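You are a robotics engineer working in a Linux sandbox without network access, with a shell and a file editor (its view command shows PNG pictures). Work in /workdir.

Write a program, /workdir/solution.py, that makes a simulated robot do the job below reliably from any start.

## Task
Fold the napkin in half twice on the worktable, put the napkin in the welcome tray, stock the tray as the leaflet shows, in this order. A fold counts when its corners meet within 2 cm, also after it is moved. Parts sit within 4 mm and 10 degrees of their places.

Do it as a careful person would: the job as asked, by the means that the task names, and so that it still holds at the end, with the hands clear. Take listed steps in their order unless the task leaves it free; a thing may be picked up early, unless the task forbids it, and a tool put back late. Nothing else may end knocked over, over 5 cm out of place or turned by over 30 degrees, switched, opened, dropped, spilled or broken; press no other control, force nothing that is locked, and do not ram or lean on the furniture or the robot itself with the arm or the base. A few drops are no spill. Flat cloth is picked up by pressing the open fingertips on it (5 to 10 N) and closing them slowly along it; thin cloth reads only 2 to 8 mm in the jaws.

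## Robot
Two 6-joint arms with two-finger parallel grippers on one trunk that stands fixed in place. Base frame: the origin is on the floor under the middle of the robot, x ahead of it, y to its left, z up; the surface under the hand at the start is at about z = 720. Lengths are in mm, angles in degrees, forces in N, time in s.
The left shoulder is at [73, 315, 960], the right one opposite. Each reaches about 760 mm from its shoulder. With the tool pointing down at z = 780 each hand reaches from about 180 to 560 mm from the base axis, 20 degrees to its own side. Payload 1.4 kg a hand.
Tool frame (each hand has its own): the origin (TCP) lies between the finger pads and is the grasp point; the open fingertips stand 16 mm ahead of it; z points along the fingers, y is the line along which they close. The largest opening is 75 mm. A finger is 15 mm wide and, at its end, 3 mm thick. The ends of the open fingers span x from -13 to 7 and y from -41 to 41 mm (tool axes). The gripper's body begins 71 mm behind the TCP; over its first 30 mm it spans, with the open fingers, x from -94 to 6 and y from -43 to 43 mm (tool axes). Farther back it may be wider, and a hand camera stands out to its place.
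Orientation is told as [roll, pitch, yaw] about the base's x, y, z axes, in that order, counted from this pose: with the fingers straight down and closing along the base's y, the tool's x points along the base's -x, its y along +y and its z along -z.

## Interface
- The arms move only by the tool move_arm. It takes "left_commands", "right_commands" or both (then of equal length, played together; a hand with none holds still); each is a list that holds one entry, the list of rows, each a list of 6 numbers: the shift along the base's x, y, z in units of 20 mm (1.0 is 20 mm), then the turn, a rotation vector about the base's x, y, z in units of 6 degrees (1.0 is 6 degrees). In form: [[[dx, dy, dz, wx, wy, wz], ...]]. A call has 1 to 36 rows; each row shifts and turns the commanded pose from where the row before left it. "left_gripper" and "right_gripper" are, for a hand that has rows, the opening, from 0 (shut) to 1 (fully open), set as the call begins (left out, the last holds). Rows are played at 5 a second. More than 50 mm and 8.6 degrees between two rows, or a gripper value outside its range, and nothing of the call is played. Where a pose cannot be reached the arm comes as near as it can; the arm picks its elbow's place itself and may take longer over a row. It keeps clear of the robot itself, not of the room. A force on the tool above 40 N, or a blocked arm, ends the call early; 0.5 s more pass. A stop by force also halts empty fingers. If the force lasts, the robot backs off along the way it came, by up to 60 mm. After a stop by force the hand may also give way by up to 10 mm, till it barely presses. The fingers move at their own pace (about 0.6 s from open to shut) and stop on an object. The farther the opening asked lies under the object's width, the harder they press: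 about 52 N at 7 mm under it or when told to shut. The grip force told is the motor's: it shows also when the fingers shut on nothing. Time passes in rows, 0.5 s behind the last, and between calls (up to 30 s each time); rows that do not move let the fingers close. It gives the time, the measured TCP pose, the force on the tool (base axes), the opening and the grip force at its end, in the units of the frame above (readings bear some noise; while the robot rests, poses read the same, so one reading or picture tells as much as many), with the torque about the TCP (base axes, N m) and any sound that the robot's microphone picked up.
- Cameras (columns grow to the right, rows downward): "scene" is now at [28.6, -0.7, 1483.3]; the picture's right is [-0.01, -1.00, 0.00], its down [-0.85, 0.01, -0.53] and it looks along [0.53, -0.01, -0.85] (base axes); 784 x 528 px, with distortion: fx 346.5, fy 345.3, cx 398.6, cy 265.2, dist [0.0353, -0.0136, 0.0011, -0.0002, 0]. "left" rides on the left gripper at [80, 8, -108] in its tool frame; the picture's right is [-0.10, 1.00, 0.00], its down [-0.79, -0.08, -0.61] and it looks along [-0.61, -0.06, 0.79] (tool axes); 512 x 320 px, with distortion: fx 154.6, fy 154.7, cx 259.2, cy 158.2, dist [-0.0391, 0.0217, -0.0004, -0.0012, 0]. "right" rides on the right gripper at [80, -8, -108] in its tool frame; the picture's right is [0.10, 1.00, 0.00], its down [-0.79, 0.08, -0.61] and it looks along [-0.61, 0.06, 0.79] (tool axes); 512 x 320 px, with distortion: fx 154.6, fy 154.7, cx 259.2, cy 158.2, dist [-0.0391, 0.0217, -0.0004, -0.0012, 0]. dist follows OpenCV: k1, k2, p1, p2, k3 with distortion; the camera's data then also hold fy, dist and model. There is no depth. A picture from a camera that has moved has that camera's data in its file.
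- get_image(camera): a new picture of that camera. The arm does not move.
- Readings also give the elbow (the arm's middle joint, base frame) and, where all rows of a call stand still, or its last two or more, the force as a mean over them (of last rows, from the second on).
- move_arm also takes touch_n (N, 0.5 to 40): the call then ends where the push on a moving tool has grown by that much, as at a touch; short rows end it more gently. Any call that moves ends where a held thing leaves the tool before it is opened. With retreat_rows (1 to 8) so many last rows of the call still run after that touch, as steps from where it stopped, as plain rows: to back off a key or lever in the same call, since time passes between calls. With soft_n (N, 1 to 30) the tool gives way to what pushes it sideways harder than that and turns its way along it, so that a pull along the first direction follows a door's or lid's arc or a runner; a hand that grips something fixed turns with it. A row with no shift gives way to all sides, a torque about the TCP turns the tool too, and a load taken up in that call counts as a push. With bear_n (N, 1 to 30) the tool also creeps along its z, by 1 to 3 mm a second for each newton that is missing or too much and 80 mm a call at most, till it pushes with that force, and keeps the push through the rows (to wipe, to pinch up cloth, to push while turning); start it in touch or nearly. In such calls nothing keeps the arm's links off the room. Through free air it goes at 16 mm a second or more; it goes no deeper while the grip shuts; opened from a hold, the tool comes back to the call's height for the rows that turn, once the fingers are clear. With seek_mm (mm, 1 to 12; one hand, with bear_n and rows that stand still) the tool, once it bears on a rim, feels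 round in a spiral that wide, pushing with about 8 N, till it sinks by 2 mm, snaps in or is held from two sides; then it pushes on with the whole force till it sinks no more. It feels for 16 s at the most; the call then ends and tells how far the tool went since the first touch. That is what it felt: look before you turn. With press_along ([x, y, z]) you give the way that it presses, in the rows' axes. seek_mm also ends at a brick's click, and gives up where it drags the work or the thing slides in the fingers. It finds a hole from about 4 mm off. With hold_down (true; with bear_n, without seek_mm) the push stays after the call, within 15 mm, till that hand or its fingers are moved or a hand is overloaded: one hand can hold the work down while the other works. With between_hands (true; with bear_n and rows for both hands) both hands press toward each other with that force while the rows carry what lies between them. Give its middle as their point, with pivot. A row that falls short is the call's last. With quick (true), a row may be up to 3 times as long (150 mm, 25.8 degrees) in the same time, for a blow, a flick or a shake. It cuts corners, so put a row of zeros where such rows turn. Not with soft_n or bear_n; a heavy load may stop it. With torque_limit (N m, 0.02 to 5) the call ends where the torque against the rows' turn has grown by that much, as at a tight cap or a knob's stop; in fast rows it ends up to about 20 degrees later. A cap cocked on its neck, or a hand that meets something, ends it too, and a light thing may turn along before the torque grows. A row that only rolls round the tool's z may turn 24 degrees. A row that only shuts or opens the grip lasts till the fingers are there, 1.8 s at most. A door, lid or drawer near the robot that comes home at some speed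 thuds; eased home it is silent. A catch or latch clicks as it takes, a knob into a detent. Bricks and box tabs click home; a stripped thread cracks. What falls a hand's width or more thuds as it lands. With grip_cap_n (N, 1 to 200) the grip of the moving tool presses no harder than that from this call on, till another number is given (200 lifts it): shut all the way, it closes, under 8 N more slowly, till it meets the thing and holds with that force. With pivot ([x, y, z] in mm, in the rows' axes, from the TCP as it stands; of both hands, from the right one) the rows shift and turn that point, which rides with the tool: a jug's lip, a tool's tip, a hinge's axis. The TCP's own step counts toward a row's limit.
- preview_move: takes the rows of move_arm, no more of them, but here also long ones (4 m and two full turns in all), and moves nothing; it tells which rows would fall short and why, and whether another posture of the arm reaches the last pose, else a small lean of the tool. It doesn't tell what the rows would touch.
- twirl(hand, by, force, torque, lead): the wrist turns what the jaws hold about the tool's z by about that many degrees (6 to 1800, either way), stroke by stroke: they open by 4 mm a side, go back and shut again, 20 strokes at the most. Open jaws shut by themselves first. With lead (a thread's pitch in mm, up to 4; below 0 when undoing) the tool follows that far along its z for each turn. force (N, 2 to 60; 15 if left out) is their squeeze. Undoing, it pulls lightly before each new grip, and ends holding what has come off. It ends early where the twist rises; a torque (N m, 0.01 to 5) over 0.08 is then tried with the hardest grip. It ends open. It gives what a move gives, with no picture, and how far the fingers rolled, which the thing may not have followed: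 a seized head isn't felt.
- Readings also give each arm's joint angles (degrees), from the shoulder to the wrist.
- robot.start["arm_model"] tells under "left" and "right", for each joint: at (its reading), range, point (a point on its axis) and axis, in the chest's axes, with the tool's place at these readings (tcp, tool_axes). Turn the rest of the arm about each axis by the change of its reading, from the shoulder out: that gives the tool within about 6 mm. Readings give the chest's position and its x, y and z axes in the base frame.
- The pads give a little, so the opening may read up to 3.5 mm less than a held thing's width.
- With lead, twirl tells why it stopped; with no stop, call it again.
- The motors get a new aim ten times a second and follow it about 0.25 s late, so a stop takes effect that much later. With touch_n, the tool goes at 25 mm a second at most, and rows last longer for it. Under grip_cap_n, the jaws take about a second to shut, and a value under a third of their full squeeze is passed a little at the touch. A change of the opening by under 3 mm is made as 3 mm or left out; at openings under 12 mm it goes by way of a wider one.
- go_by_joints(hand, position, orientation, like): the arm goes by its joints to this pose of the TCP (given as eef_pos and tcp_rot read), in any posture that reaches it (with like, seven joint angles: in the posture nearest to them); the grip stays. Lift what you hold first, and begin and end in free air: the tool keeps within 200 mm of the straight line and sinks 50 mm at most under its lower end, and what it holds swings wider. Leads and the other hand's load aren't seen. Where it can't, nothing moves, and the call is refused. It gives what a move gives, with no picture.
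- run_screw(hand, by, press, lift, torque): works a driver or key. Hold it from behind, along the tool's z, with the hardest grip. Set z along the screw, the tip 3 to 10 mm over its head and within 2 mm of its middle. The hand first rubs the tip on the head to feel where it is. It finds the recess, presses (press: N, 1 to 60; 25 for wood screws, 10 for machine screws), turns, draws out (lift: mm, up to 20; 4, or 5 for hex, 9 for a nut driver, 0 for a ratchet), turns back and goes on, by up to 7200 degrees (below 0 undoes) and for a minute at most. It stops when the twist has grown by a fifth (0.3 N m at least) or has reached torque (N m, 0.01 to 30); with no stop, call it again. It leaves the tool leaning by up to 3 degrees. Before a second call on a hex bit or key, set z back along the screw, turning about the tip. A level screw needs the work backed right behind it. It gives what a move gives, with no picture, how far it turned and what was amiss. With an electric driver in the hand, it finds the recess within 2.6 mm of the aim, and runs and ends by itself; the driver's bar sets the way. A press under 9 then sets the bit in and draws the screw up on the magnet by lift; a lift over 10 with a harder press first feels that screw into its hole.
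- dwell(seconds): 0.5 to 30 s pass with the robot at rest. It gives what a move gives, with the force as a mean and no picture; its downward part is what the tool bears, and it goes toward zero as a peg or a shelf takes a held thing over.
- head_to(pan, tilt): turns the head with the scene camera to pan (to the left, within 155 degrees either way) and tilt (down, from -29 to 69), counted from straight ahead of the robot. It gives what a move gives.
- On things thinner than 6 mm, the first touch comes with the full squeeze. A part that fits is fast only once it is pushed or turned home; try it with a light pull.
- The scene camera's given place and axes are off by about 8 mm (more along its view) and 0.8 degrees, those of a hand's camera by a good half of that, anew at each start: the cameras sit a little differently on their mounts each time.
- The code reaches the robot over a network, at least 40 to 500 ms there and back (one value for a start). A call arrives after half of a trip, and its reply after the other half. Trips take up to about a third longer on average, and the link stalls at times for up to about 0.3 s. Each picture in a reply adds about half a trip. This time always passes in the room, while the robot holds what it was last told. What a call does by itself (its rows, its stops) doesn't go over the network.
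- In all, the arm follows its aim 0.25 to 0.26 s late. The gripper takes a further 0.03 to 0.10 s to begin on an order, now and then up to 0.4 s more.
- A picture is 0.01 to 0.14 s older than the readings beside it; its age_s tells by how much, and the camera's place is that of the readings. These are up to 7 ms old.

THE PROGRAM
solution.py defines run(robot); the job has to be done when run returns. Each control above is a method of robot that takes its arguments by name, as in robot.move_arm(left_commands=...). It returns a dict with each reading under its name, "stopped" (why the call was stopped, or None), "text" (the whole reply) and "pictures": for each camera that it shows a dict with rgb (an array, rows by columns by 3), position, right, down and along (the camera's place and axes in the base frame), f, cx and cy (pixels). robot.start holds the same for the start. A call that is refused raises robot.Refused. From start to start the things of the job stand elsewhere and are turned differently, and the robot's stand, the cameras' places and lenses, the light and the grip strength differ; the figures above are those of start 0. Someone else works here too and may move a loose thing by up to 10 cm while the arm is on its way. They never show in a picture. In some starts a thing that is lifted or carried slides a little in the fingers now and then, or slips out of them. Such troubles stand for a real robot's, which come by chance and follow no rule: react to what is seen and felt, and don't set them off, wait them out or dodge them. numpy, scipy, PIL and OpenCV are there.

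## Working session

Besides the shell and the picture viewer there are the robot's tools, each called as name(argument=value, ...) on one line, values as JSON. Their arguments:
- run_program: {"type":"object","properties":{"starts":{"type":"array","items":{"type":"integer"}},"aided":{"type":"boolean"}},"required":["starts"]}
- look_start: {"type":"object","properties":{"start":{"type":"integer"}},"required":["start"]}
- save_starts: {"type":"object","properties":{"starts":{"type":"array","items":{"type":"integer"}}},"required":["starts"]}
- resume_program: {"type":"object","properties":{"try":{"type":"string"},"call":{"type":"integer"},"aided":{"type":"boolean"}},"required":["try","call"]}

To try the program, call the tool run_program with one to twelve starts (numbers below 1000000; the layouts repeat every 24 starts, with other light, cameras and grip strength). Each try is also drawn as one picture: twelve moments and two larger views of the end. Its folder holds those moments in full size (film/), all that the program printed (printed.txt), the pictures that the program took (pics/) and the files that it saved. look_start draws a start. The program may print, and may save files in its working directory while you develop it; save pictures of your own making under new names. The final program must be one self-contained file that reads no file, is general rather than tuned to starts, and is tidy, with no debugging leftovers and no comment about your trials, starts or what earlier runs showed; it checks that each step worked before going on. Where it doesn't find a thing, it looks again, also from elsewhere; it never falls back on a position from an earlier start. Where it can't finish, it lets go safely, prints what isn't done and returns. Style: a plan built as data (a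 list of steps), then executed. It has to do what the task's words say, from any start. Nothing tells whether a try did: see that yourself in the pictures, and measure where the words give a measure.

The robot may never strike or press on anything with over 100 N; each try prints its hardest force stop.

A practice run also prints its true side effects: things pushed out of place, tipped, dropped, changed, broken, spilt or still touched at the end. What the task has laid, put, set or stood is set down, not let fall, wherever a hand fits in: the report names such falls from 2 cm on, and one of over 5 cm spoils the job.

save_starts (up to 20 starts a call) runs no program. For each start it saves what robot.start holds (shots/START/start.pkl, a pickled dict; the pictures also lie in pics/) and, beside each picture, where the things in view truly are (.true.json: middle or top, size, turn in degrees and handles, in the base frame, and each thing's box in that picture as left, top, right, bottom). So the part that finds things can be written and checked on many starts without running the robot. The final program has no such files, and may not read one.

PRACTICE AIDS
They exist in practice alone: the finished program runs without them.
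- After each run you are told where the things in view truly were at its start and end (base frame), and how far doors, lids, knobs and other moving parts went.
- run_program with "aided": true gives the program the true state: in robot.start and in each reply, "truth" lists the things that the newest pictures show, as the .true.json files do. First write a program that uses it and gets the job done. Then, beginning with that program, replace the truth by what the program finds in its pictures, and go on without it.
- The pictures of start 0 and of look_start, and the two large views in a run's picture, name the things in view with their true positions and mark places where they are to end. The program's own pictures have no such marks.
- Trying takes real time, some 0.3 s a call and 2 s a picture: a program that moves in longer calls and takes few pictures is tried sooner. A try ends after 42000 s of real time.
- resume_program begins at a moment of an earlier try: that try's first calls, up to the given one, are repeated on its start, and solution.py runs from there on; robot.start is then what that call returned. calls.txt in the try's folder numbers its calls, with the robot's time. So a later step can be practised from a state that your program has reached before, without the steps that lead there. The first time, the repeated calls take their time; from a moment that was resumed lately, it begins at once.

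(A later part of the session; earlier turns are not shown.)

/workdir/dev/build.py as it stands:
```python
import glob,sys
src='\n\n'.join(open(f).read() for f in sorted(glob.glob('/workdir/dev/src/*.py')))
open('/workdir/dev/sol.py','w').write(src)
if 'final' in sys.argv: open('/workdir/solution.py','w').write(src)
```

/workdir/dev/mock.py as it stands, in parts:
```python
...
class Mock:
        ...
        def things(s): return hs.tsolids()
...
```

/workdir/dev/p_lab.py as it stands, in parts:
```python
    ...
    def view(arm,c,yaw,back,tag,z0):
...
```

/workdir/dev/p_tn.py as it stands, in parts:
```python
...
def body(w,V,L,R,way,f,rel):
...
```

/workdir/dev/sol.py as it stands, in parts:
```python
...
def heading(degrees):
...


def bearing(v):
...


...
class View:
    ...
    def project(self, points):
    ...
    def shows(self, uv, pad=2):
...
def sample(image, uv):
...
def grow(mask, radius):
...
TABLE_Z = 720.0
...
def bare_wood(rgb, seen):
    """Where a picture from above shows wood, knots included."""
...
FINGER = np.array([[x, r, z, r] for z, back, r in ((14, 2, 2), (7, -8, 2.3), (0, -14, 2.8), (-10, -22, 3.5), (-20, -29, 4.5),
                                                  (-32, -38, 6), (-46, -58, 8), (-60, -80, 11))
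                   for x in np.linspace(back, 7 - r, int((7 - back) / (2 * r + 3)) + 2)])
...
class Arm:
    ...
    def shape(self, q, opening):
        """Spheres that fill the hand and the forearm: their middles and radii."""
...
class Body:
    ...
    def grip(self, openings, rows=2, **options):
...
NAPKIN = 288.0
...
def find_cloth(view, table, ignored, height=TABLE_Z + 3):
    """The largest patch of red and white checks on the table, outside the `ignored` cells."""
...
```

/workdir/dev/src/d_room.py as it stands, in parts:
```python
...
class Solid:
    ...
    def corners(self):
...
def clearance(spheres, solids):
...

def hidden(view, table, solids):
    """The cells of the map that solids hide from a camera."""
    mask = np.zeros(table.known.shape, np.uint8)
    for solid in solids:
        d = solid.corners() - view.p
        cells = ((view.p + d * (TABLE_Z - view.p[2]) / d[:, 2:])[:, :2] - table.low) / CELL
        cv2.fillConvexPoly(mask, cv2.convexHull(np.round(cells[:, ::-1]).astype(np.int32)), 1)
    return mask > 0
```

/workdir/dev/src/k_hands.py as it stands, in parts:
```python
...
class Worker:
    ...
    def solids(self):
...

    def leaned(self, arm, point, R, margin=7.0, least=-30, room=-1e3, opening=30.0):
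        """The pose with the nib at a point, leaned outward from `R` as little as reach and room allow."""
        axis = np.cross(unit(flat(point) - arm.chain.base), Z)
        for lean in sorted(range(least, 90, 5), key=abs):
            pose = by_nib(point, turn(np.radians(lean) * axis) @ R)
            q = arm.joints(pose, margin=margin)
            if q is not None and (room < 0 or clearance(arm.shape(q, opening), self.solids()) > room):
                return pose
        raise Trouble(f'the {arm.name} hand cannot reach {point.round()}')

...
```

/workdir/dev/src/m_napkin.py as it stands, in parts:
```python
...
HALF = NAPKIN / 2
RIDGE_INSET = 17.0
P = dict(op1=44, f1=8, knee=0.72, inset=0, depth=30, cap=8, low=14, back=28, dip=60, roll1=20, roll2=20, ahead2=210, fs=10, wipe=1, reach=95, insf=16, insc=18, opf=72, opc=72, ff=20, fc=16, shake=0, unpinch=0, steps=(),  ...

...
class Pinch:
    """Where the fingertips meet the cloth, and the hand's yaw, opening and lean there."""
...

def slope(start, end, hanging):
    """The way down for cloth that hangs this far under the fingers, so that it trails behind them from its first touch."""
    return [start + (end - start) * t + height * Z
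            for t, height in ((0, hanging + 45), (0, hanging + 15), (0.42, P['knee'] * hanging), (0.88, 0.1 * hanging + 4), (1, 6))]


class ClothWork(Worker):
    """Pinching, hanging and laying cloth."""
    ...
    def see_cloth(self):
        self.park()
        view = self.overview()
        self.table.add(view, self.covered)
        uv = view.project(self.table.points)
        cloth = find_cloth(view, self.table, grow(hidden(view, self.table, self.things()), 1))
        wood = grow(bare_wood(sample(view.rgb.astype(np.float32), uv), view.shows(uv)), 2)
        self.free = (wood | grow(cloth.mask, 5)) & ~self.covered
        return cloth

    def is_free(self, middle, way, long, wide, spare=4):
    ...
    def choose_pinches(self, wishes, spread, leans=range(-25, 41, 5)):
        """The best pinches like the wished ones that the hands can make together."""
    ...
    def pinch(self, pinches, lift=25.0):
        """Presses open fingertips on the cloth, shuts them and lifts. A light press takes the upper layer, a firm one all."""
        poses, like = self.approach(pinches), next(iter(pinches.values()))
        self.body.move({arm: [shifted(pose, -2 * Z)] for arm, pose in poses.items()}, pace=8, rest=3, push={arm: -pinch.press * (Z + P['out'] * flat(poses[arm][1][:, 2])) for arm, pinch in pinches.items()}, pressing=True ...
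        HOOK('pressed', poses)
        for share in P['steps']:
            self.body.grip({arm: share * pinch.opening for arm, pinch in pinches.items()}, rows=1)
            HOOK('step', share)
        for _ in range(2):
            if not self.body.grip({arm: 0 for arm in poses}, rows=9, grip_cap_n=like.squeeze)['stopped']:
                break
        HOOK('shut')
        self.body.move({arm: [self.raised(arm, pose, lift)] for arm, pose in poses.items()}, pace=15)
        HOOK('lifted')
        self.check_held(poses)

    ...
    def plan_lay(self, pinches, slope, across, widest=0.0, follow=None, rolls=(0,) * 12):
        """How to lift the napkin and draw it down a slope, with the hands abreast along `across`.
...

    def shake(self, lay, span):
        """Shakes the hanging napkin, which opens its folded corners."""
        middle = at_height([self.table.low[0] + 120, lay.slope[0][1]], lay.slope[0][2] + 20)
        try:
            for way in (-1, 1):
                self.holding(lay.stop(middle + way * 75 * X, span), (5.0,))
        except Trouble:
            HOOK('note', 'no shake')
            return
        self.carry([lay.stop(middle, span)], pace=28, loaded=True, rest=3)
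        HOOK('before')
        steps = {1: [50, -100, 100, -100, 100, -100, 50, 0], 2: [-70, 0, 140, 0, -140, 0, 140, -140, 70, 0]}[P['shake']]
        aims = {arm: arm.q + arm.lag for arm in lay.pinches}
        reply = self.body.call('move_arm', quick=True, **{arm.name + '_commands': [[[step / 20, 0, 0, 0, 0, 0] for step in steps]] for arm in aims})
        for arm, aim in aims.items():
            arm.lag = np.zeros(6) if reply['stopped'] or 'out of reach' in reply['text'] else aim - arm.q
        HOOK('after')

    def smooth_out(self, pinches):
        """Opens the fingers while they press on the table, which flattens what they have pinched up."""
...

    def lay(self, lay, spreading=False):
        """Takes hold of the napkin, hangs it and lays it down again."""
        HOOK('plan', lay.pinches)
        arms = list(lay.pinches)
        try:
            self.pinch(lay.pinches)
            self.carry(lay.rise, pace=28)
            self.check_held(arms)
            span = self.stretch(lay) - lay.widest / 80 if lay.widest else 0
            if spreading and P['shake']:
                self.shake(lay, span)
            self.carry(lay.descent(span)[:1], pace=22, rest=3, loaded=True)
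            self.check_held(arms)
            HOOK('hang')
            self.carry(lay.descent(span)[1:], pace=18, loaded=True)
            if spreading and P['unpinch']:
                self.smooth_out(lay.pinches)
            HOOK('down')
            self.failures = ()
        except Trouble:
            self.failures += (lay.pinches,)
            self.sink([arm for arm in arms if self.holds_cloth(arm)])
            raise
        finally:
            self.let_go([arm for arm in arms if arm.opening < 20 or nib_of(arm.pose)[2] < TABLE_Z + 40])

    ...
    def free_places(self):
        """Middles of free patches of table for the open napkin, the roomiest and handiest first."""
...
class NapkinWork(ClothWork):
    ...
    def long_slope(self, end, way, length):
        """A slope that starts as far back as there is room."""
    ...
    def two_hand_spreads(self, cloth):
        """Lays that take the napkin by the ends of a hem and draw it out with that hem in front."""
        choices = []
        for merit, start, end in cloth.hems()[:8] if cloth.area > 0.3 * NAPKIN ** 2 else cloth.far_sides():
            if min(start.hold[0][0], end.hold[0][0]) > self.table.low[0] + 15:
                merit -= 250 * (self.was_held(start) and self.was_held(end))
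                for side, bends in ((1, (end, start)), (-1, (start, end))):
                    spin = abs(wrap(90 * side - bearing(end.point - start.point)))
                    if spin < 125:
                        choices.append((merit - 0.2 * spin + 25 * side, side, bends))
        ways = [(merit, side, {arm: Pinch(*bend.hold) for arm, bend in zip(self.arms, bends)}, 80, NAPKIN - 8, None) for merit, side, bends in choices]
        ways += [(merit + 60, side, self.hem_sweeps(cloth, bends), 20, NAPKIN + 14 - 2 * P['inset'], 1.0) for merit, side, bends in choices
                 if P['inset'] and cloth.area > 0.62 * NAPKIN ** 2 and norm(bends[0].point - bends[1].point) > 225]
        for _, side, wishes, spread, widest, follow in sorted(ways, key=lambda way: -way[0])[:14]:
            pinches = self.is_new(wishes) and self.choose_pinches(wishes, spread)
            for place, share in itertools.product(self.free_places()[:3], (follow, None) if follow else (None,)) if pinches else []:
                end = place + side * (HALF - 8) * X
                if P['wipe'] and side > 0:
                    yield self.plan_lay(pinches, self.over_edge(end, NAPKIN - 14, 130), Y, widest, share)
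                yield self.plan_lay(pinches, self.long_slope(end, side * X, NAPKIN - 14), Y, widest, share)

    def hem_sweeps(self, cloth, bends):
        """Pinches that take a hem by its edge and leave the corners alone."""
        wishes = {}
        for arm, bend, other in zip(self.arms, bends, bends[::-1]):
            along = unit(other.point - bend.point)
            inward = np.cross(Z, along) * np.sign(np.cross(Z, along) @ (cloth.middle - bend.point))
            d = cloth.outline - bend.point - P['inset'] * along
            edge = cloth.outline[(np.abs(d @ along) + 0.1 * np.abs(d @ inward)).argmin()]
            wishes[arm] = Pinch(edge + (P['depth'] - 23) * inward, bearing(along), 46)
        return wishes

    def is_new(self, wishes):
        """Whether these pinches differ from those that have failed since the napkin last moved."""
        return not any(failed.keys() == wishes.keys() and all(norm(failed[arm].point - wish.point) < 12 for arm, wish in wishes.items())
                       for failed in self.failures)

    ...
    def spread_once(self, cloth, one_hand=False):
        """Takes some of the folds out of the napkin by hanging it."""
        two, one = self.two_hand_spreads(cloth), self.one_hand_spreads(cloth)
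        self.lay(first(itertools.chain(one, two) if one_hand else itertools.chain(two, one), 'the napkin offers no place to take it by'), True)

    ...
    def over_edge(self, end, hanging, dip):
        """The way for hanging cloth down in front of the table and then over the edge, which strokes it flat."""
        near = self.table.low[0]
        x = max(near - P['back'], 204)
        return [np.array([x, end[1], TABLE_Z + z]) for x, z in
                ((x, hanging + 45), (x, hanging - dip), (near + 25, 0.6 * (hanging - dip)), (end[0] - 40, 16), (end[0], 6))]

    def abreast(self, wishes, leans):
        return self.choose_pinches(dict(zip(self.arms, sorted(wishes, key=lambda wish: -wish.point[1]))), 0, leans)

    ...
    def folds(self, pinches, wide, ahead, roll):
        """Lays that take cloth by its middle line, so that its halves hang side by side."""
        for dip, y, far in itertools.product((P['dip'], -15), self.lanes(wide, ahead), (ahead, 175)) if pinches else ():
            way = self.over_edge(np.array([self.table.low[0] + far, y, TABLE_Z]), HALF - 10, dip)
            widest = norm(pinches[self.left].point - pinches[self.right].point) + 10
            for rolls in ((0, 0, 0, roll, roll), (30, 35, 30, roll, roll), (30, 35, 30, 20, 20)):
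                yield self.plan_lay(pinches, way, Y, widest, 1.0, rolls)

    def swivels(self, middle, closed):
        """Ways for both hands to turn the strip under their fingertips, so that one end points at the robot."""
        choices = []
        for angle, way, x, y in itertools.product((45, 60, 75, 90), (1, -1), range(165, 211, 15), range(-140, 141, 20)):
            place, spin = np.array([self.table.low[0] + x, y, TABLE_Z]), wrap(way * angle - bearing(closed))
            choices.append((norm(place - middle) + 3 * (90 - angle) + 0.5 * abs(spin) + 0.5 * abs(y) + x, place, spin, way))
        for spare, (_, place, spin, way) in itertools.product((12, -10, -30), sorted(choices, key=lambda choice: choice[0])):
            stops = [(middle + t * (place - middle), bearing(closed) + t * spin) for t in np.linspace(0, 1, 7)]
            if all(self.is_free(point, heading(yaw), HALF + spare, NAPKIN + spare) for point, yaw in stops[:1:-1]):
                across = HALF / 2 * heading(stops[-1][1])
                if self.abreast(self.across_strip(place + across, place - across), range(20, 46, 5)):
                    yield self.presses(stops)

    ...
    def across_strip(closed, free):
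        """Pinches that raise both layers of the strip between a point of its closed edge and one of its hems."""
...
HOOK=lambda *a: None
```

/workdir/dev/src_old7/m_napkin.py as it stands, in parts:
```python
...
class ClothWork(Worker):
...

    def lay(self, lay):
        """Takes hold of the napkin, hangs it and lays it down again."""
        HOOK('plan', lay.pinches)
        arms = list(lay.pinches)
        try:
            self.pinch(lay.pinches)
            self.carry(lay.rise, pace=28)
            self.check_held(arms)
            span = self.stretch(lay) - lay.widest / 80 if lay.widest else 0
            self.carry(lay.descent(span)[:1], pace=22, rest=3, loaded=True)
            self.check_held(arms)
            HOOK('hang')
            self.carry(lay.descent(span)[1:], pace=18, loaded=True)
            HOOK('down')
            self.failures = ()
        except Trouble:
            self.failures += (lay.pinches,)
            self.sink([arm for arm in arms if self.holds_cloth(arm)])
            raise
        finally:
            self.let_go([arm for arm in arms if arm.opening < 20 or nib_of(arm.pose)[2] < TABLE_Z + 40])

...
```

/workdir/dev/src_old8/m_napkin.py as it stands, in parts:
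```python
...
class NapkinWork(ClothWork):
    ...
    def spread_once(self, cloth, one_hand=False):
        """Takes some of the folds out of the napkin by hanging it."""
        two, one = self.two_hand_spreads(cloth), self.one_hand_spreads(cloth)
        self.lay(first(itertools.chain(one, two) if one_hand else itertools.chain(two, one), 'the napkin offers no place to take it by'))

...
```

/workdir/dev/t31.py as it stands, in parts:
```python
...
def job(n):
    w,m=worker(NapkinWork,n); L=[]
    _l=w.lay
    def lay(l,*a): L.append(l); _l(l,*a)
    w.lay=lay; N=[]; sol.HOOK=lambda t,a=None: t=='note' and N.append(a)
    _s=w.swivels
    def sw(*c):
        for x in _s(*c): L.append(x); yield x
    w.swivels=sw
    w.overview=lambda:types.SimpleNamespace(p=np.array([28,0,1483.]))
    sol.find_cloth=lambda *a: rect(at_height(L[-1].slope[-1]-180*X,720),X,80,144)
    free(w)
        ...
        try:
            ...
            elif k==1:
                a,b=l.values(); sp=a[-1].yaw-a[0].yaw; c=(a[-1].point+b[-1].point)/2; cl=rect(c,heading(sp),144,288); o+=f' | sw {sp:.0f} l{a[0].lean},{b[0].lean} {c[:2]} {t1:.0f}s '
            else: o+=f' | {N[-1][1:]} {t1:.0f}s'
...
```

View /workdir/dev/a.png

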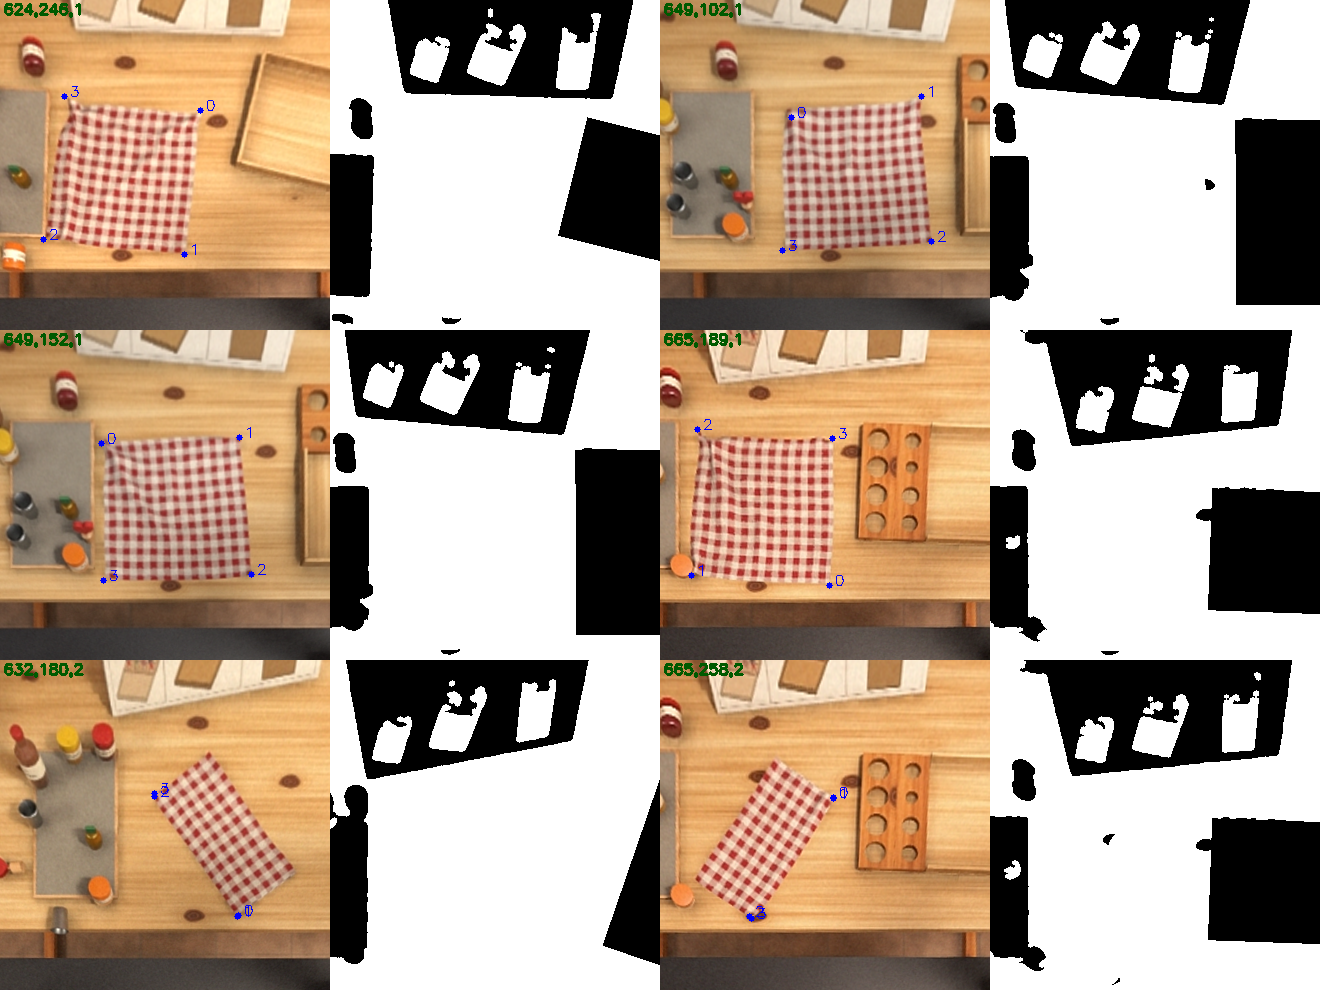

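```bash
cd /workdir/dev; grep -B12 -h "SEE pat" ../runs/0[56]*/log.txt | grep SEE | cut -c1-200; cat t71.py | head -30; python t71.py 067 | cut -c1-170 | head -70
```

```text
from vw import *
import glob,collections
np.set_printoptions(precision=2,suppress=True,linewidth=200)
A=collections.defaultdict(list)
for r in sorted(glob.glob(f'/workdir/runs/{sys.argv[1]}_*')):
  L=[p for p in load(r.split('/')[-1]) if p.get('what')]
  for p,q in zip(L,L[1:]):
    if p['what']=='spread' and q['what']=='spread' and len(p.get('pinches',[]))==2 and p['pinches'][0].opening==50:
        a,b=tr(p,'napkin'),tr(q,'napkin'); oa,ob=np.array(a['own_corners'],float),np.array(b['own_corners'],float)
        ks=[np.linalg.norm(oa-x.point,axis=1).argmin() for x in p['pinches']]; d=[np.linalg.norm(oa-x.point,axis=1).min() for x in p['pinches']]
        if max(d)<40 and abs(ks[0]-ks[1])%2==1 and np.abs(oa-ob).max()>20:
            o=[k for k in range(4) if k not in ks]; away=ob[ks,0].mean()>ob[o,0].mean()
            A[p['P']['shake'],p['P']['unpinch']].append((r[-3:],a['lies_open'],b['lies_open'],'A' if away else 't',round(norm(ob[ks[0]]-ob[ks[1]])),(ob[ks,2]-720).astype(int).tolist(),round(norm(ob[o[0]]-ob[o[1]]))))
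for k in sorted(A):
    print(k); [print('   ',*x) for x in A[k]]
(0, 0)
    632 0.63 0.86 t 268 [10, 17] 287
    651 0.6 0.97 t 280 [1, 1] 293
(0, 1)
    624 0.91 0.95 A 282 [5, 1] 294
    626 0.5 0.86 t 231 [25, 1] 289
    628 0.53 0.87 t 288 [5, 2] 229
    634 0.79 0.89 t 269 [3, 17] 286
    640 0.87 0.84 A 264 [13, 1] 293
    640 0.75 0.71 A 193 [1, 5] 239
    649 0.67 0.89 t 278 [5, 19] 264
    651 0.9 0.93 A 268 [7, 19] 295
(1, 0)
    624 0.51 0.92 t 283 [4, 1] 294
    626 0.61 0.92 t 278 [1, 20] 291
    628 0.87 0.93 A 211 [1, 5] 296
    632 0.78 0.9 A 264 [1, 17] 293
    640 0.76 0.75 A 229 [1, 9] 293
    649 0.89 0.95 A 261 [1, 9] 296
    665 0.87 0.87 A 289 [3, 1] 233
    665 0.95 0.94 A 266 [20, 1] 278
    665 0.94 0.95 A 278 [1, 9] 281
(1, 1)
    624 0.6 0.84 A 250 [12, 2] 295
    624 0.84 0.91 A 268 [20, 6] 284
    632 0.86 0.9 A 262 [21, 1] 277
    634 0.54 0.9 A 227 [6, 11] 297
    640 0.84 0.79 A 244 [1, 14] 296
    640 0.79 0.82 A 251 [13, 0] 293
    640 0.73 0.76 A 231 [11, 4] 238
    649 0.95 0.91 t 270 [1, 19] 294
    649 0.94 0.96 t 284 [7, 2] 294
    651 0.72 0.9 t 278 [5, 1] 276
    653 0.63 0.91 t 281 [20, 5] 288
    657 0.72 0.73 t 287 [4, 9] 273
    657 0.73 0.91 A 260 [5, 1] 297
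    665 0.86 0.87 A 282 [1, 6] 287
(2, 0)
    626 0.86 0.91 A 277 [12, 5] 293
    640 0.61 0.87 A 263 [11, 19] 289
    640 0.82 0.73 A 256 [3, 9] 266
    649 0.91 0.94 A 277 [1, 1] 294
    657 0.36 0.61 A 250 [1, 3] 73
(2, 1)
    632 0.49 0.53 t 282 [16, 5] 245
    632 0.53 0.78 A 194 [19, 1] 214
    640 0.82 0.81 A 275 [1, 11] 297
    640 0.81 0.82 A 245 [5, 4] 267
    653 0.61 0.93 A 272 [16, 2] 297
    662 0.62 0.53 A 246 [2, 23] 105
    665 0.87 0.95 A 274 [1, 13] 289
```

```bash
cd /workdir/dev; grep -B9 -A3 "limit at 43" ../runs/067_start628/log.txt | head -16 | sed 's/  */ /g' | cut -c1-220; grep -B3 -A2 "near the other" ../runs/067_start634/log.txt ../runs/067_start632/log.txt -h | sed 's/  */ /g' | cut -c1-220; grep -B4 "limit at 5" ../runs/067_start640/log.txt | sed 's/  */ /g' | cut -c1-200; ls ../runs/067_start632 | head -20; sed -n 100,104p ../runs/067_start632/calls.txt | cut -c1-300
```

```text
[158 378s 1349r] NOTE ('snap', [0.3, 3.3])
[158 378s 1352r] PLAN 2 0 1 [(array([471., -42., 720.]), -70, 40, 72), (array([ 508., -145., 720.]), 110, 30, 72)]
[161 391s 1365r] look left fit 0.66 innov [ 0.7 -5.5 1.8] [ 0.6 -0. 1.1] resid [-1.1 -2. 0.8] at [467.1 -37.8 797.9] [-69.9 38.8 -0.8] mount [ 4.1 1.1 -2.8] 0.92
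[162 391s 1366r] look right fit 0.62 innov [-1.7 5.1 2. ] [ 0.1 0.2 -0.2] resid [-0.3 0.6 -0.1] at [ 504.4 -140.9 804.7] [109.9 29.9 -0.1] mount [ 2.6 6.1 -5.7] 0.94
[167 399s 1388r] pressed l open 72.5 sq 0.0 off [-0.2 -3.5 -3.8] F [-2.9 3.8 23.6] r open 71.5 sq 0.1 off [-1.3 1.8 -2.5] F [-1.7 -2.5 18.9]
[168 406s 1463r] grip left 4.5 9.2N nib [473.4 -53.7 715.4] [-70.6 43.2 -0.3] F [-1.6 2.4 20.3] right 3.2 11.5N nib [ 504.3 -138.8 717. ] [108.4 32.1 1.2] F [-0.9 -0.7 18.1]
[169 409s 1483r] lifted l open 3.5 sq 6.3 off [ 4.4 1.5 31.3] F [-0.4 -1.3 -2.9] r open 3.0 sq 9.5 off [-4.2 1.5 21.2] F [ 4.1 2.7 -1.1]
[173 415s 1536r] NAP 928.0 0.08 [[287, -10, 783], [272, 2, 784], [269, 11, 783], [286, 4, 792]]
[173 415s 1536r] HANG 2 [19, 20, 10, 17, 28, 16] [63. 64. 63. 72.]
[174 420s 1579r] stopped stopped in row 21 (left hand): the force on the tool passed its limit at 43 N (the readings are from after the stop); the commanded pose is now the measured one
[175 422s 1590r] grip left 29.5 0.0N nib [430.3 0.4 749.5] [-92.8 60.6 9.9] F [ 0.7 -2. 4.2] right 30.0 0.0N nib [ 437.7 -107.7 734.1] [85.9 34.5 10.5] F [ 5.1 1.2 -2.1]
[176 424s 1599r] TROUBLE stopped in row 21 (left hand): the force on the tool passed its limit at 43 N (the readings are from after the stop); the commanded pose is now the measured one [29.5, 30.0] ['lay', 'carry', 'mov
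[176 424s 1599r] CYCLE
[179 433s 1609r] NAP 752.0 0.26 [[329, -11, 721], [323, 9, 726], [320, 18, 724], [338, 4, 721]]
[179 433s 1610r] SEE spread area 0.27 sides [157. 147. 146. 152.] true 0.26 [21, 23, 10, 17, 31, 17] [1. 6. 4. 1.]
[125 310s 1090r] PLAN 3 0 1 [(array([507., 5., 720.]), 86, 10, 48)]
[125 310s 1090r] NOTE ('drag', -97, 1.0, 20, -97)
[126 317s 1097r] ! right hand out of reach, approached as far as the arm can: row 30 (row 30: the arm would meet the other arm; short by 16.0 mm and 2.0 degrees)
[126 317s 1097r] stopped stopped in row 31 (left hand): the arm was blocked (arm near the other arm); the commanded pose is now the measured one
[134 329s 1110r] look right fit 0.61 innov [-1.7 -2.3 -4.4] [-0.1 0.1 0.3] resid [-1.7 -2.3 -4.4] at [502.7 6.6 807.1] [87.3 13.1 -4.4] mount [ 4.2 -2.4 -7.8] 0.98
[138 336s 1125r] pressed r open 47.7 sq 0.1 off [-6.7 -0.3 -0.4] F [ 2.2 1.4 13.7]
--
[91 224s 803r] SEE spread area 0.96 sides [292. 276. 270. 291.] true 0.9 [293, 264, 277, 262, 381, 393] [ 1. 1. 30. 21.]
[91 224s 803r] PLAN 0 0 0 [(array([ 286., -156., 720.]), -138, 5, 50.0), (array([ 548., -160., 720.]), -35, 25, 50.0)]
[94 240s 818r] ! right hand out of reach, approached as far as the arm can: row 19 (row 19: the arm would meet the other arm; short by 17.0 mm and 1.0 degrees)
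[103 255s 831r] stopped stopped in row 7 (left hand): the arm was blocked (arm near the other arm); the commanded pose is now the measured one
[103 255s 831r] TROUBLE stopped in row 7 (left hand): the arm was blocked (arm near the other arm); the commanded pose is now the measured one [49.8, 50.2] ['approach', 'travel', 'go_over', 'follow']
[106 265s 842r] NAP 750.0 0.9 [[560, -175, 721], [267, -172, 721], [300, 102, 750], [563, 86, 741]]
[106 265s 843r] SEE spread area 0.96 sides [293. 276. 270. 290.] true 0.9 [293, 264, 277, 262, 381, 393] [ 1. 1. 30. 21.]
[18 34s 48r] look right fit 0.85 innov [-0.3 1.1 5.9] [-0.6 -0. 0.2] resid [0. 0. 0.] at [436.7 -32.9 810.4] [72.5 29.6 0.2] mount [-5. 5.8 -0.4] 0.98
[23 42s 88r] pressed l open 49.9 sq 0.0 off [ 3. -0.4 -5.1] F [-2.6 1.9 6.5] r open 50.1 sq 0.0 off [0.8 1.2 1.7] F [-0.4 -2.1 14.9]
[24 44s 114r] grip left 2.0 59.9N nib [466.7 73.1 718.1] [ 6. 1.3 -0.6] F [1.3 0.5 8.9] right 1.8 60.2N nib [442.3 -16.8 722. ] [72.4 32. 1. ] F [-1.5 -2.5 13.9]
[25 46s 128r] lifted l open 1.7 sq 60.2 off [-2.2 0.4 23. ] F [ 1.7 -1.6 -1.8] r open 1.8 sq 60.2 off [ 4.8 -6.9 22.1] F [-1.2 0.2 -2.5]
[33 67s 245r] stopped stopped in row 1 (right hand): the force on the tool passed its limit at 58 N (the readings are from after the stop); the commanded pose is now the measured one
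calls.txt
film
film.png
half180.pkl
log.txt
pics
pics.pkl
printed.txt
solution.py
100 249.6 s move_arm
101 251.1 s move_arm
102 253.3 s move_arm
103 255.3 s move_arm
104 260.5 s move_arm
```

```bash
cd /workdir/dev; grep -h -A8 "PLAN 2" ../runs/067_*/log.txt | grep -E "grip left" | sed 's/nib \[[^F]*F \[[^]]*\]//g; s/^\[[^]]*\]//' | head -12;  grep -h "grip left" ../runs/072*/log.txt ../runs/073*/log.txt | sed 's/nib \[[^F]*F \[[^]]*\]//g; s/^\[[^]]*\]//'; grep -h lifted ../runs/067_*/log.txt | grep -oE "sq [0-9.]+" | awk '{print int($2/10)*10}' | sort -n | uniq -c
```

```text
   grip left 6.0 9.9N  right 6.8 5.0N 
   grip left 30.2 0.2N  right 30.0 0.1N 
   grip left 4.0 6.1N  right 5.5 7.6N 
   grip left 29.5 0.1N  right 30.2 0.1N 
   grip left 5.5 6.8N  right 4.4 8.2N 
   grip left 29.6 0.0N  right 29.6 0.0N 
   grip left 3.7 17.9N  right 6.7 22.6N 
   grip left 30.0 0.1N  right 30.3 0.0N 
   grip left 4.5 9.2N  right 3.2 11.5N 
   grip left 2.7 59.1N  right 5.4 10.4N 
   grip left 29.7 0.0N  right 30.0 0.1N 
   grip left 3.0 13.3N  right 3.0 19.0N 
   grip left 6.0 8.3N  right 6.5 7.4N 
   grip left 30.5 0.0N  right 29.8 0.0N 
   grip left 2.2 17.1N  right 6.8 8.5N 
   grip left 30.0 0.1N  right 29.8 0.1N 
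     37 0
     42 10
     11 20
     10 30
     20 40
    118 50
     19 60
```

```bash
cd /workdir/dev; python - <<'E'
def sub(f,*pairs):
    s=open(f).read()
    for a,b in pairs:
        assert s.count(a)==1,(a,s.count(a)); s=s.replace(a,b)
    open(f,'w').write(s)
open('sub.py','w').write('''def sub(f,*pairs):
    s=open(f).read()
    for a,b in pairs:
        assert s.count(a)==1,(a,s.count(a)); s=s.replace(a,b)
    open(f,'w').write(s)
''')
sub('src/d_room.py',('''def hidden(view, table, solids):
    """The cells of the map that solids hide from a camera."""''','''def hidden(eye, table, solids):
    """The cells of the map that solids hide from a point above."""'''),("d = solid.corners() - view.p","d = solid.corners() - eye"),("((view.p + d * (TABLE_Z - view.p[2]) / d[:, 2:])","((eye + d * (TABLE_Z - eye[2]) / d[:, 2:])"))
sub('src/k_hands.py',("if q is not None and (room < 0 or clearance(arm.shape(q, opening), self.solids()) > room):","if q is not None and (room < 0 or self.room(arm, q, opening) > room):"),
("    def leaned(self",'''    def room(self, arm, q, opening):
        """How far an arm is from the things around it, and all of it but the fingers from the table."""
        middles, radii = arm.shape(q, opening)
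        return min(clearance((middles, radii), self.solids()), (middles[:, 2] - radii)[2 * len(FINGER):].min() - TABLE_Z)

    def leaned(self'''))
s=open('src/m_napkin.py').read()
a=s.index("    def shake(self"); b=s.index("    def lay(self")
s=s[:a]+s[b:]
a=s.index("    def hem_sweeps(self"); b=s.index("    def is_new(self")
s=s[:a]+s[b:]
a=s.index("        ways = [(merit, side, {arm: Pinch(*bend.hold)"); b=s.index("    def is_new(self")
s=s[:a]+'''        for (_, side, bends), twist in itertools.product(sorted(choices, key=lambda choice: -choice[0])[:10], (30, 180)):
            wishes = {arm: Pinch(*bend.hold) for arm, bend in zip(self.arms, bends)}
            pinches = self.is_new(wishes) and self.choose_pinches(wishes, 80)
            for place in self.free_places()[:3] if pinches else []:
                end = place + side * (HALF - 8) * X
                if side > 0 and self.dips()[0] > 0:
                    yield self.plan_lay(pinches, self.over_edge(end, NAPKIN - 14, 130), Y, NAPKIN - 8)
                yield self.plan_lay(pinches, self.long_slope(end, side * X, NAPKIN - 14), Y, NAPKIN - 8)

'''+s[b:]
s=s.replace("for (_, side, bends), twist in itertools.product(sorted(choices, key=lambda choice: -choice[0])[:10], (30, 180)):","for _, side, bends in sorted(choices, key=lambda choice: -choice[0])[:14]:")
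open('src/m_napkin.py','w').write(s)
sub('src/m_napkin.py',
('''        uv = view.project(self.table.points)
        cloth = find_cloth(view, self.table, grow(hidden(view, self.table, self.things()), 1))
        wood = grow(bare_wood(sample(view.rgb.astype(np.float32), uv), view.shows(uv)), 2)
        self.free = (wood | grow(cloth.mask, 5)) & ~self.covered
        return cloth
''','''        self.free = ~hidden(1e6 * Z, self.table, self.things()) & ~self.covered
        return find_cloth(view, self.table, grow(hidden(view.p, self.table, self.things()), 1))
'''),
('''        for share in P['steps']:
            self.body.grip({arm: share * pinch.opening for arm, pinch in pinches.items()}, rows=1)
            HOOK('step', share)
''',''),
("rows=9, grip_cap_n=like.squeeze)","rows=int(4 + max(arm.opening for arm in poses) / 6), grip_cap_n=like.squeeze)"),
('''            if spreading and P['shake']:
                self.shake(lay, span)
''',''),('''            if spreading and P['unpinch']:
                self.smooth_out(lay.pinches)
''',''),("def lay(self, lay, spreading=False):","def lay(self, lay):"),("take it by'), True)","take it by'))"),
("choices.append((merit - 0.2 * spin + 25 * side, side, bends))","choices.append((merit - np.interp(cloth.area / NAPKIN ** 2, [0.5, 0.8], [0.2, 1.2]) * spin - 10 * side, side, bends))"),
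("x = max(near - P['back'], 204)","x = max(near - 55, 204)"),
("    def abreast(self",'''    def dips(self):
        """How far hanging cloth may be let down in front of the table."""
        return (60, -15) if self.table.low[0] > 245 else (-15,)

    def abreast(self'''),
("itertools.product((P['dip'], -15), self.lanes","itertools.product(self.dips(), self.lanes"),
("P = dict(op1=44, f1=8, knee=0.72, inset=0, depth=30, cap=8, low=14, back=28, dip=60, roll1=20, roll2=20, ahead2=210, fs=10, wipe=1, reach=95, insf=16, insc=18, opf=72, opc=72, ff=20, fc=16, shake=0, unpinch=0, steps=(), out=0)",
 "P = dict(op1=44, f1=8, cap=8, low=14, roll1=20, roll2=20, ahead2=210, fs=10, reach=95, insf=16, insc=14, opf=72, opc=44, ff=20, fc=10, out=0.6)"),
("for t in np.linspace(0, 1, 7)]\n            if all(self.is_free","for t in np.linspace(0, 1, 7)]\n            stops[-1] = place, stops[-1][1] + 5 * np.sign(spin)\n            if all(self.is_free"),
('''                across = HALF / 2 * heading(stops[-1][1])
                if self.abreast(self.across_strip(place + across, place - across), range(20, 46, 5)):
''','''                ways = [HALF / 2 * heading(stops[-1][1] - short * np.sign(spin)) for short in (10, 0)]
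                if all(self.abreast(self.across_strip(place + across, place - across), range(20, 46, 5)) for across in ways):
'''),
('''def slope(start, end, hanging):
    """The way down for cloth that hangs this far under the fingers, so that it trails behind them from its first touch."""
    return [start + (end - start) * t + height * Z
            for t, height in ((0, hanging + 45), (0, hanging + 15), (0.42, P['knee'] * hanging), (0.88, 0.1 * hanging + 4), (1, 6))]


''',''),
)
E
python build.py; sed -i 's/hidden(view,/hidden(view.p,/' *.py; time python t31.py $(seq 0 23) | cut -c1-250
```

```text
0 near 260 c [428.  46.] | [(l -87 10) (r 92 10)] r35,20 dip60 [423.  35.] 1s  | sw 65 l0,30 [440. 100.] 7s  | [(l -115 35) (r 64 35)] r35,20 dip60 [398.   0.] 1s  | (-14 1.0 20 -28) 0s
1 near 260 c [428. -58.] | [(l -93 10) (r 86 10)] r35,20 dip60 [423. -40.] 1s  | sw -65 l30,0 [455. -80.] 6s  | [(l -64 40) (r 115 30)] r35,20 dip60 [ 398. -100.] 2s gap 35  room -6 (left cam vs 9@[322. 159. 753.] nib [394.   5. 694.] in [fold_again 
2 near 310 c [478.  76.] | [(l -86 10) (r 92 10)] r0,20 dip60 [473.  60.] 1s  | sw 65 l0,30 [475.  60.] 2s  | [(l -115 35) (r 65 35)] r0,20 dip60 [448.   0.] 1s  | (-22 1.0 20 -34) 0s
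3 near 260 c [428.   0.] | [(l -92 10) (r 86 10)] r35,20 dip60 [423.   0.] 1s  | sw -65 l40,0 [ 470. -100.] 11s  | [(l -64 35) (r 114 35)] r35,20 dip60 [398.   0.] 1s  | (-56 1.0 20 -59) 0s
4 near 310 c [478. -52.] | [(l -86 10) (r 92 10)] r0,20 dip60 [473. -30.] 1s  | sw -65 l30,0 [475. -60.] 3s  | [(l -65 35) (r 115 35)] r0,20 dip60 [448.  40.] 2s  | (-24 1.0 20 -36) 0s
5 near 260 c [428.  34.] | [(l -93 10) (r 86 10)] r35,20 dip60 [423.  10.] 1s  | sw 65 l0,30 [455. 100.] 9s  | [(l -115 35) (r 65 35)] r35,20 dip60 [398.   0.] 1s  | (-90 1.0 20 -86) 0s
6 near 310 c [478.  30.] TROUBLE there is no room to fold the napkin 0s
7 near 310 c [ 478. -176.] | [(l -93 20) (r 87 10)] r0,20 dip60 [ 413. -170.] 1s  | sw 95 l20,30 [ 505. -120.] 1s  | [(l -84 35) (r 95 35)] r0,20 dip60 [ 413. -115.] 1s  | (-81 1.0 20 -82) 0s
8 near 260 c [ 428. -112.] | [(l -87 10) (r 92 10)] r35,20 dip60 [423. -80.] 1s  | sw -80 l40,0 [ 425. -120.] 2s gap 34  room -1 (left cam vs 9@[313. 124. 753.] nib [431.  19. 675.] in [swivel move]) j3 34 short 0 | [(l -79 35) (r 100 35)] r35,20 dip
9 near 310 c [ 478. -128.] | [(l -93 10) (r 87 10)] r0,20 dip60 [ 413. -125.] 1s  | sw 95 l20,30 [ 505. -100.] 1s  | [(l -84 35) (r 95 35)] r0,20 dip60 [ 413. -110.] 1s gap 36  room -3 (left cam vs 13@[466. 153. 757.] nib [467. -11. 665.] in [fold_ag
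10 near 310 c [478. -16.] | [(l -87 10) (r 93 10)] r0,20 dip60 [473.   0.] 1s  | sw -65 l40,0 [490. -60.] 7s  | [(l -65 35) (r 115 35)] r0,20 dip60 [413.   0.] 1s  | (-97 1.0 20 -92) 0s
11 near 260 c [502.  -2.] TROUBLE there is no room to fold the napkin 1s
12 near 310 c [478. 124.] | [(l -87 10) (r 93 10)] r0,20 dip60 [473. 125.] 1s  | sw -80 l20,20 [475. 120.] 0s  | [(l -79 25) (r 100 40)] r0,20 dip60 [413.  70.] 1s  | (-83 1.0 20 -80) 0s
13 near 260 c [428.  40.] | [(l -93 10) (r 86 10)] r35,20 dip60 [423.  45.] 1s  TROUBLE there is no room to turn the napkin 6s
14 near 210 c [378.  16.] | [(l -87 10) (r 93 10)] r0,20 dip-15 [373.   0.] 1s  TROUBLE there is no room to turn the napkin 49s
15 near 310 c [478. -44.] | [(l -92 10) (r 86 10)] r0,20 dip60 [473. -45.] 1s  | sw -65 l40,0 [475. -80.] 3s gap 48  room -5 (left cam vs 9@[382. 152. 753.] nib [487.  40. 669.] in [swivel move]) j3 46 short 0 | [(l -65 40) (r 115 30)] r0,20 dip60 [4
16 near 210 c [378.   0.] | [(l -87 10) (r 92 10)] r0,20 dip-15 [373.   0.] 0s  TROUBLE there is no room to turn the napkin 55s
17 near 260 c [428.  92.] | [(l -92 10) (r 86 10)] r35,20 dip60 [423.  95.] 1s  | sw 65 l0,30 [425. 100.] 1s  | [(l -115 35) (r 64 35)] r35,20 dip60 [398.  40.] 1s  | (-92 1.0 20 -90) 0s
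18 near 260 c [428.  42.] | [(l -86 10) (r 93 10)] r35,20 dip60 [423.  25.] 1s  | sw 65 l0,30 [440. 100.] 8s  | [(l -115 20) (r 64 45)] r35,20 dip60 [363.  80.] 3s  | (-76 1.0 20 -77) 0s
19 near 310 c [478. -22.] | [(l -93 10) (r 86 10)] r0,20 dip60 [473. -30.] 1s  TROUBLE there is no room to turn the napkin 13s
20 near 310 c [466. -62.] | [(l -87 10) (r 93 10)] r0,20 dip60 [473. -60.] 1s  | sw -65 l30,0 [475. -60.] 1s  | [(l -64 40) (r 115 30)] r0,20 dip60 [ 413. -140.] 3s  | (-93 1.0 20 -82) 0s
21 near 260 c [428.  94.] | [(l -93 10) (r 87 10)] r35,20 dip60 [423.  60.] 1s  | sw 65 l0,30 [440.  80.] 4s  | [(l -115 35) (r 64 35)] r35,20 dip60 [398.   0.] 1s  | (-84 1.0 20 -84) 0s
22 near 310 c [478. -12.] | [(l -86 10) (r 93 10)] r0,20 dip60 [473.   0.] 1s  | sw -65 l40,0 [490. -60.] 6s  | [(l -64 35) (r 115 35)] r0,20 dip60 [448. -20.] 1s  | (-100 1.0 20 -98) 0s
23 near 260 c [428. -12.] | [(l -93 10) (r 86 10)] r35,20 dip60 [423.   0.] 1s  | sw 80 l10,10 [ 440. -140.] 12s  | [(l -99 35) (r 80 35)] r35,20 dip60 [363.   0.] 1s  | (-14 1.0 20 -24) 1s
real	2m18.499s
user	4m22.446s
sys	0m1.539s
```

```bash
cd /workdir/dev; python - <<'E'
from sub import sub
sub('src/m_napkin.py',('''                ways = [HALF / 2 * heading(stops[-1][1] - short * np.sign(spin)) for short in (10, 0)]
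                if all(self.abreast(self.across_strip(place + across, place - across), range(20, 46, 5)) for across in ways):
''','''                across = HALF / 2 * heading(bearing(closed) + spin)
                if self.abreast(self.across_strip(place + across, place - across), range(20, 46, 5)):
'''),("itertools.product((45, 60, 75, 90), (1, -1)","itertools.product((60, 75, 90), (1, -1)"))
E
python build.py; sed -i 's/sp=a\[-1\].yaw-a\[0\].yaw;/sp=a[-1].yaw-a[0].yaw; sp-=5*np.sign(sp);/' t31.py; time python t31.py 13 14 16 19 | cut -c1-330
```

```text
13 near 260 c [428.  40.] | [(l -93 10) (r 86 10)] r35,20 dip60 [423.  45.] 1s  TROUBLE there is no room to turn the napkin 4s
14 near 210 c [378.  16.] | [(l -87 10) (r 93 10)] r0,20 dip-15 [373.   0.] 1s  | sw 60 l0,30 [420. 140.] 8s  | [(l -120 20) (r 59 45)] r0,20 dip-15 [348.  40.] 2s  | (-12 1.0 20 -22) 0s
16 near 210 c [378.   0.] | [(l -87 10) (r 92 10)] r0,20 dip-15 [373.   0.] 0s  TROUBLE there is no room to turn the napkin 28s
19 near 310 c [478. -22.] | [(l -93 10) (r 86 10)] r0,20 dip60 [473. -30.] 1s  | sw -60 l40,0 [ 475. -100.] 8s  | [(l -60 40) (r 119 25)] r0,20 dip60 [413.   0.] 1s  | (-79 1.0 20 -79) 0s
real	0m34.885s
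user	0m56.222s
sys	0m0.378s
```

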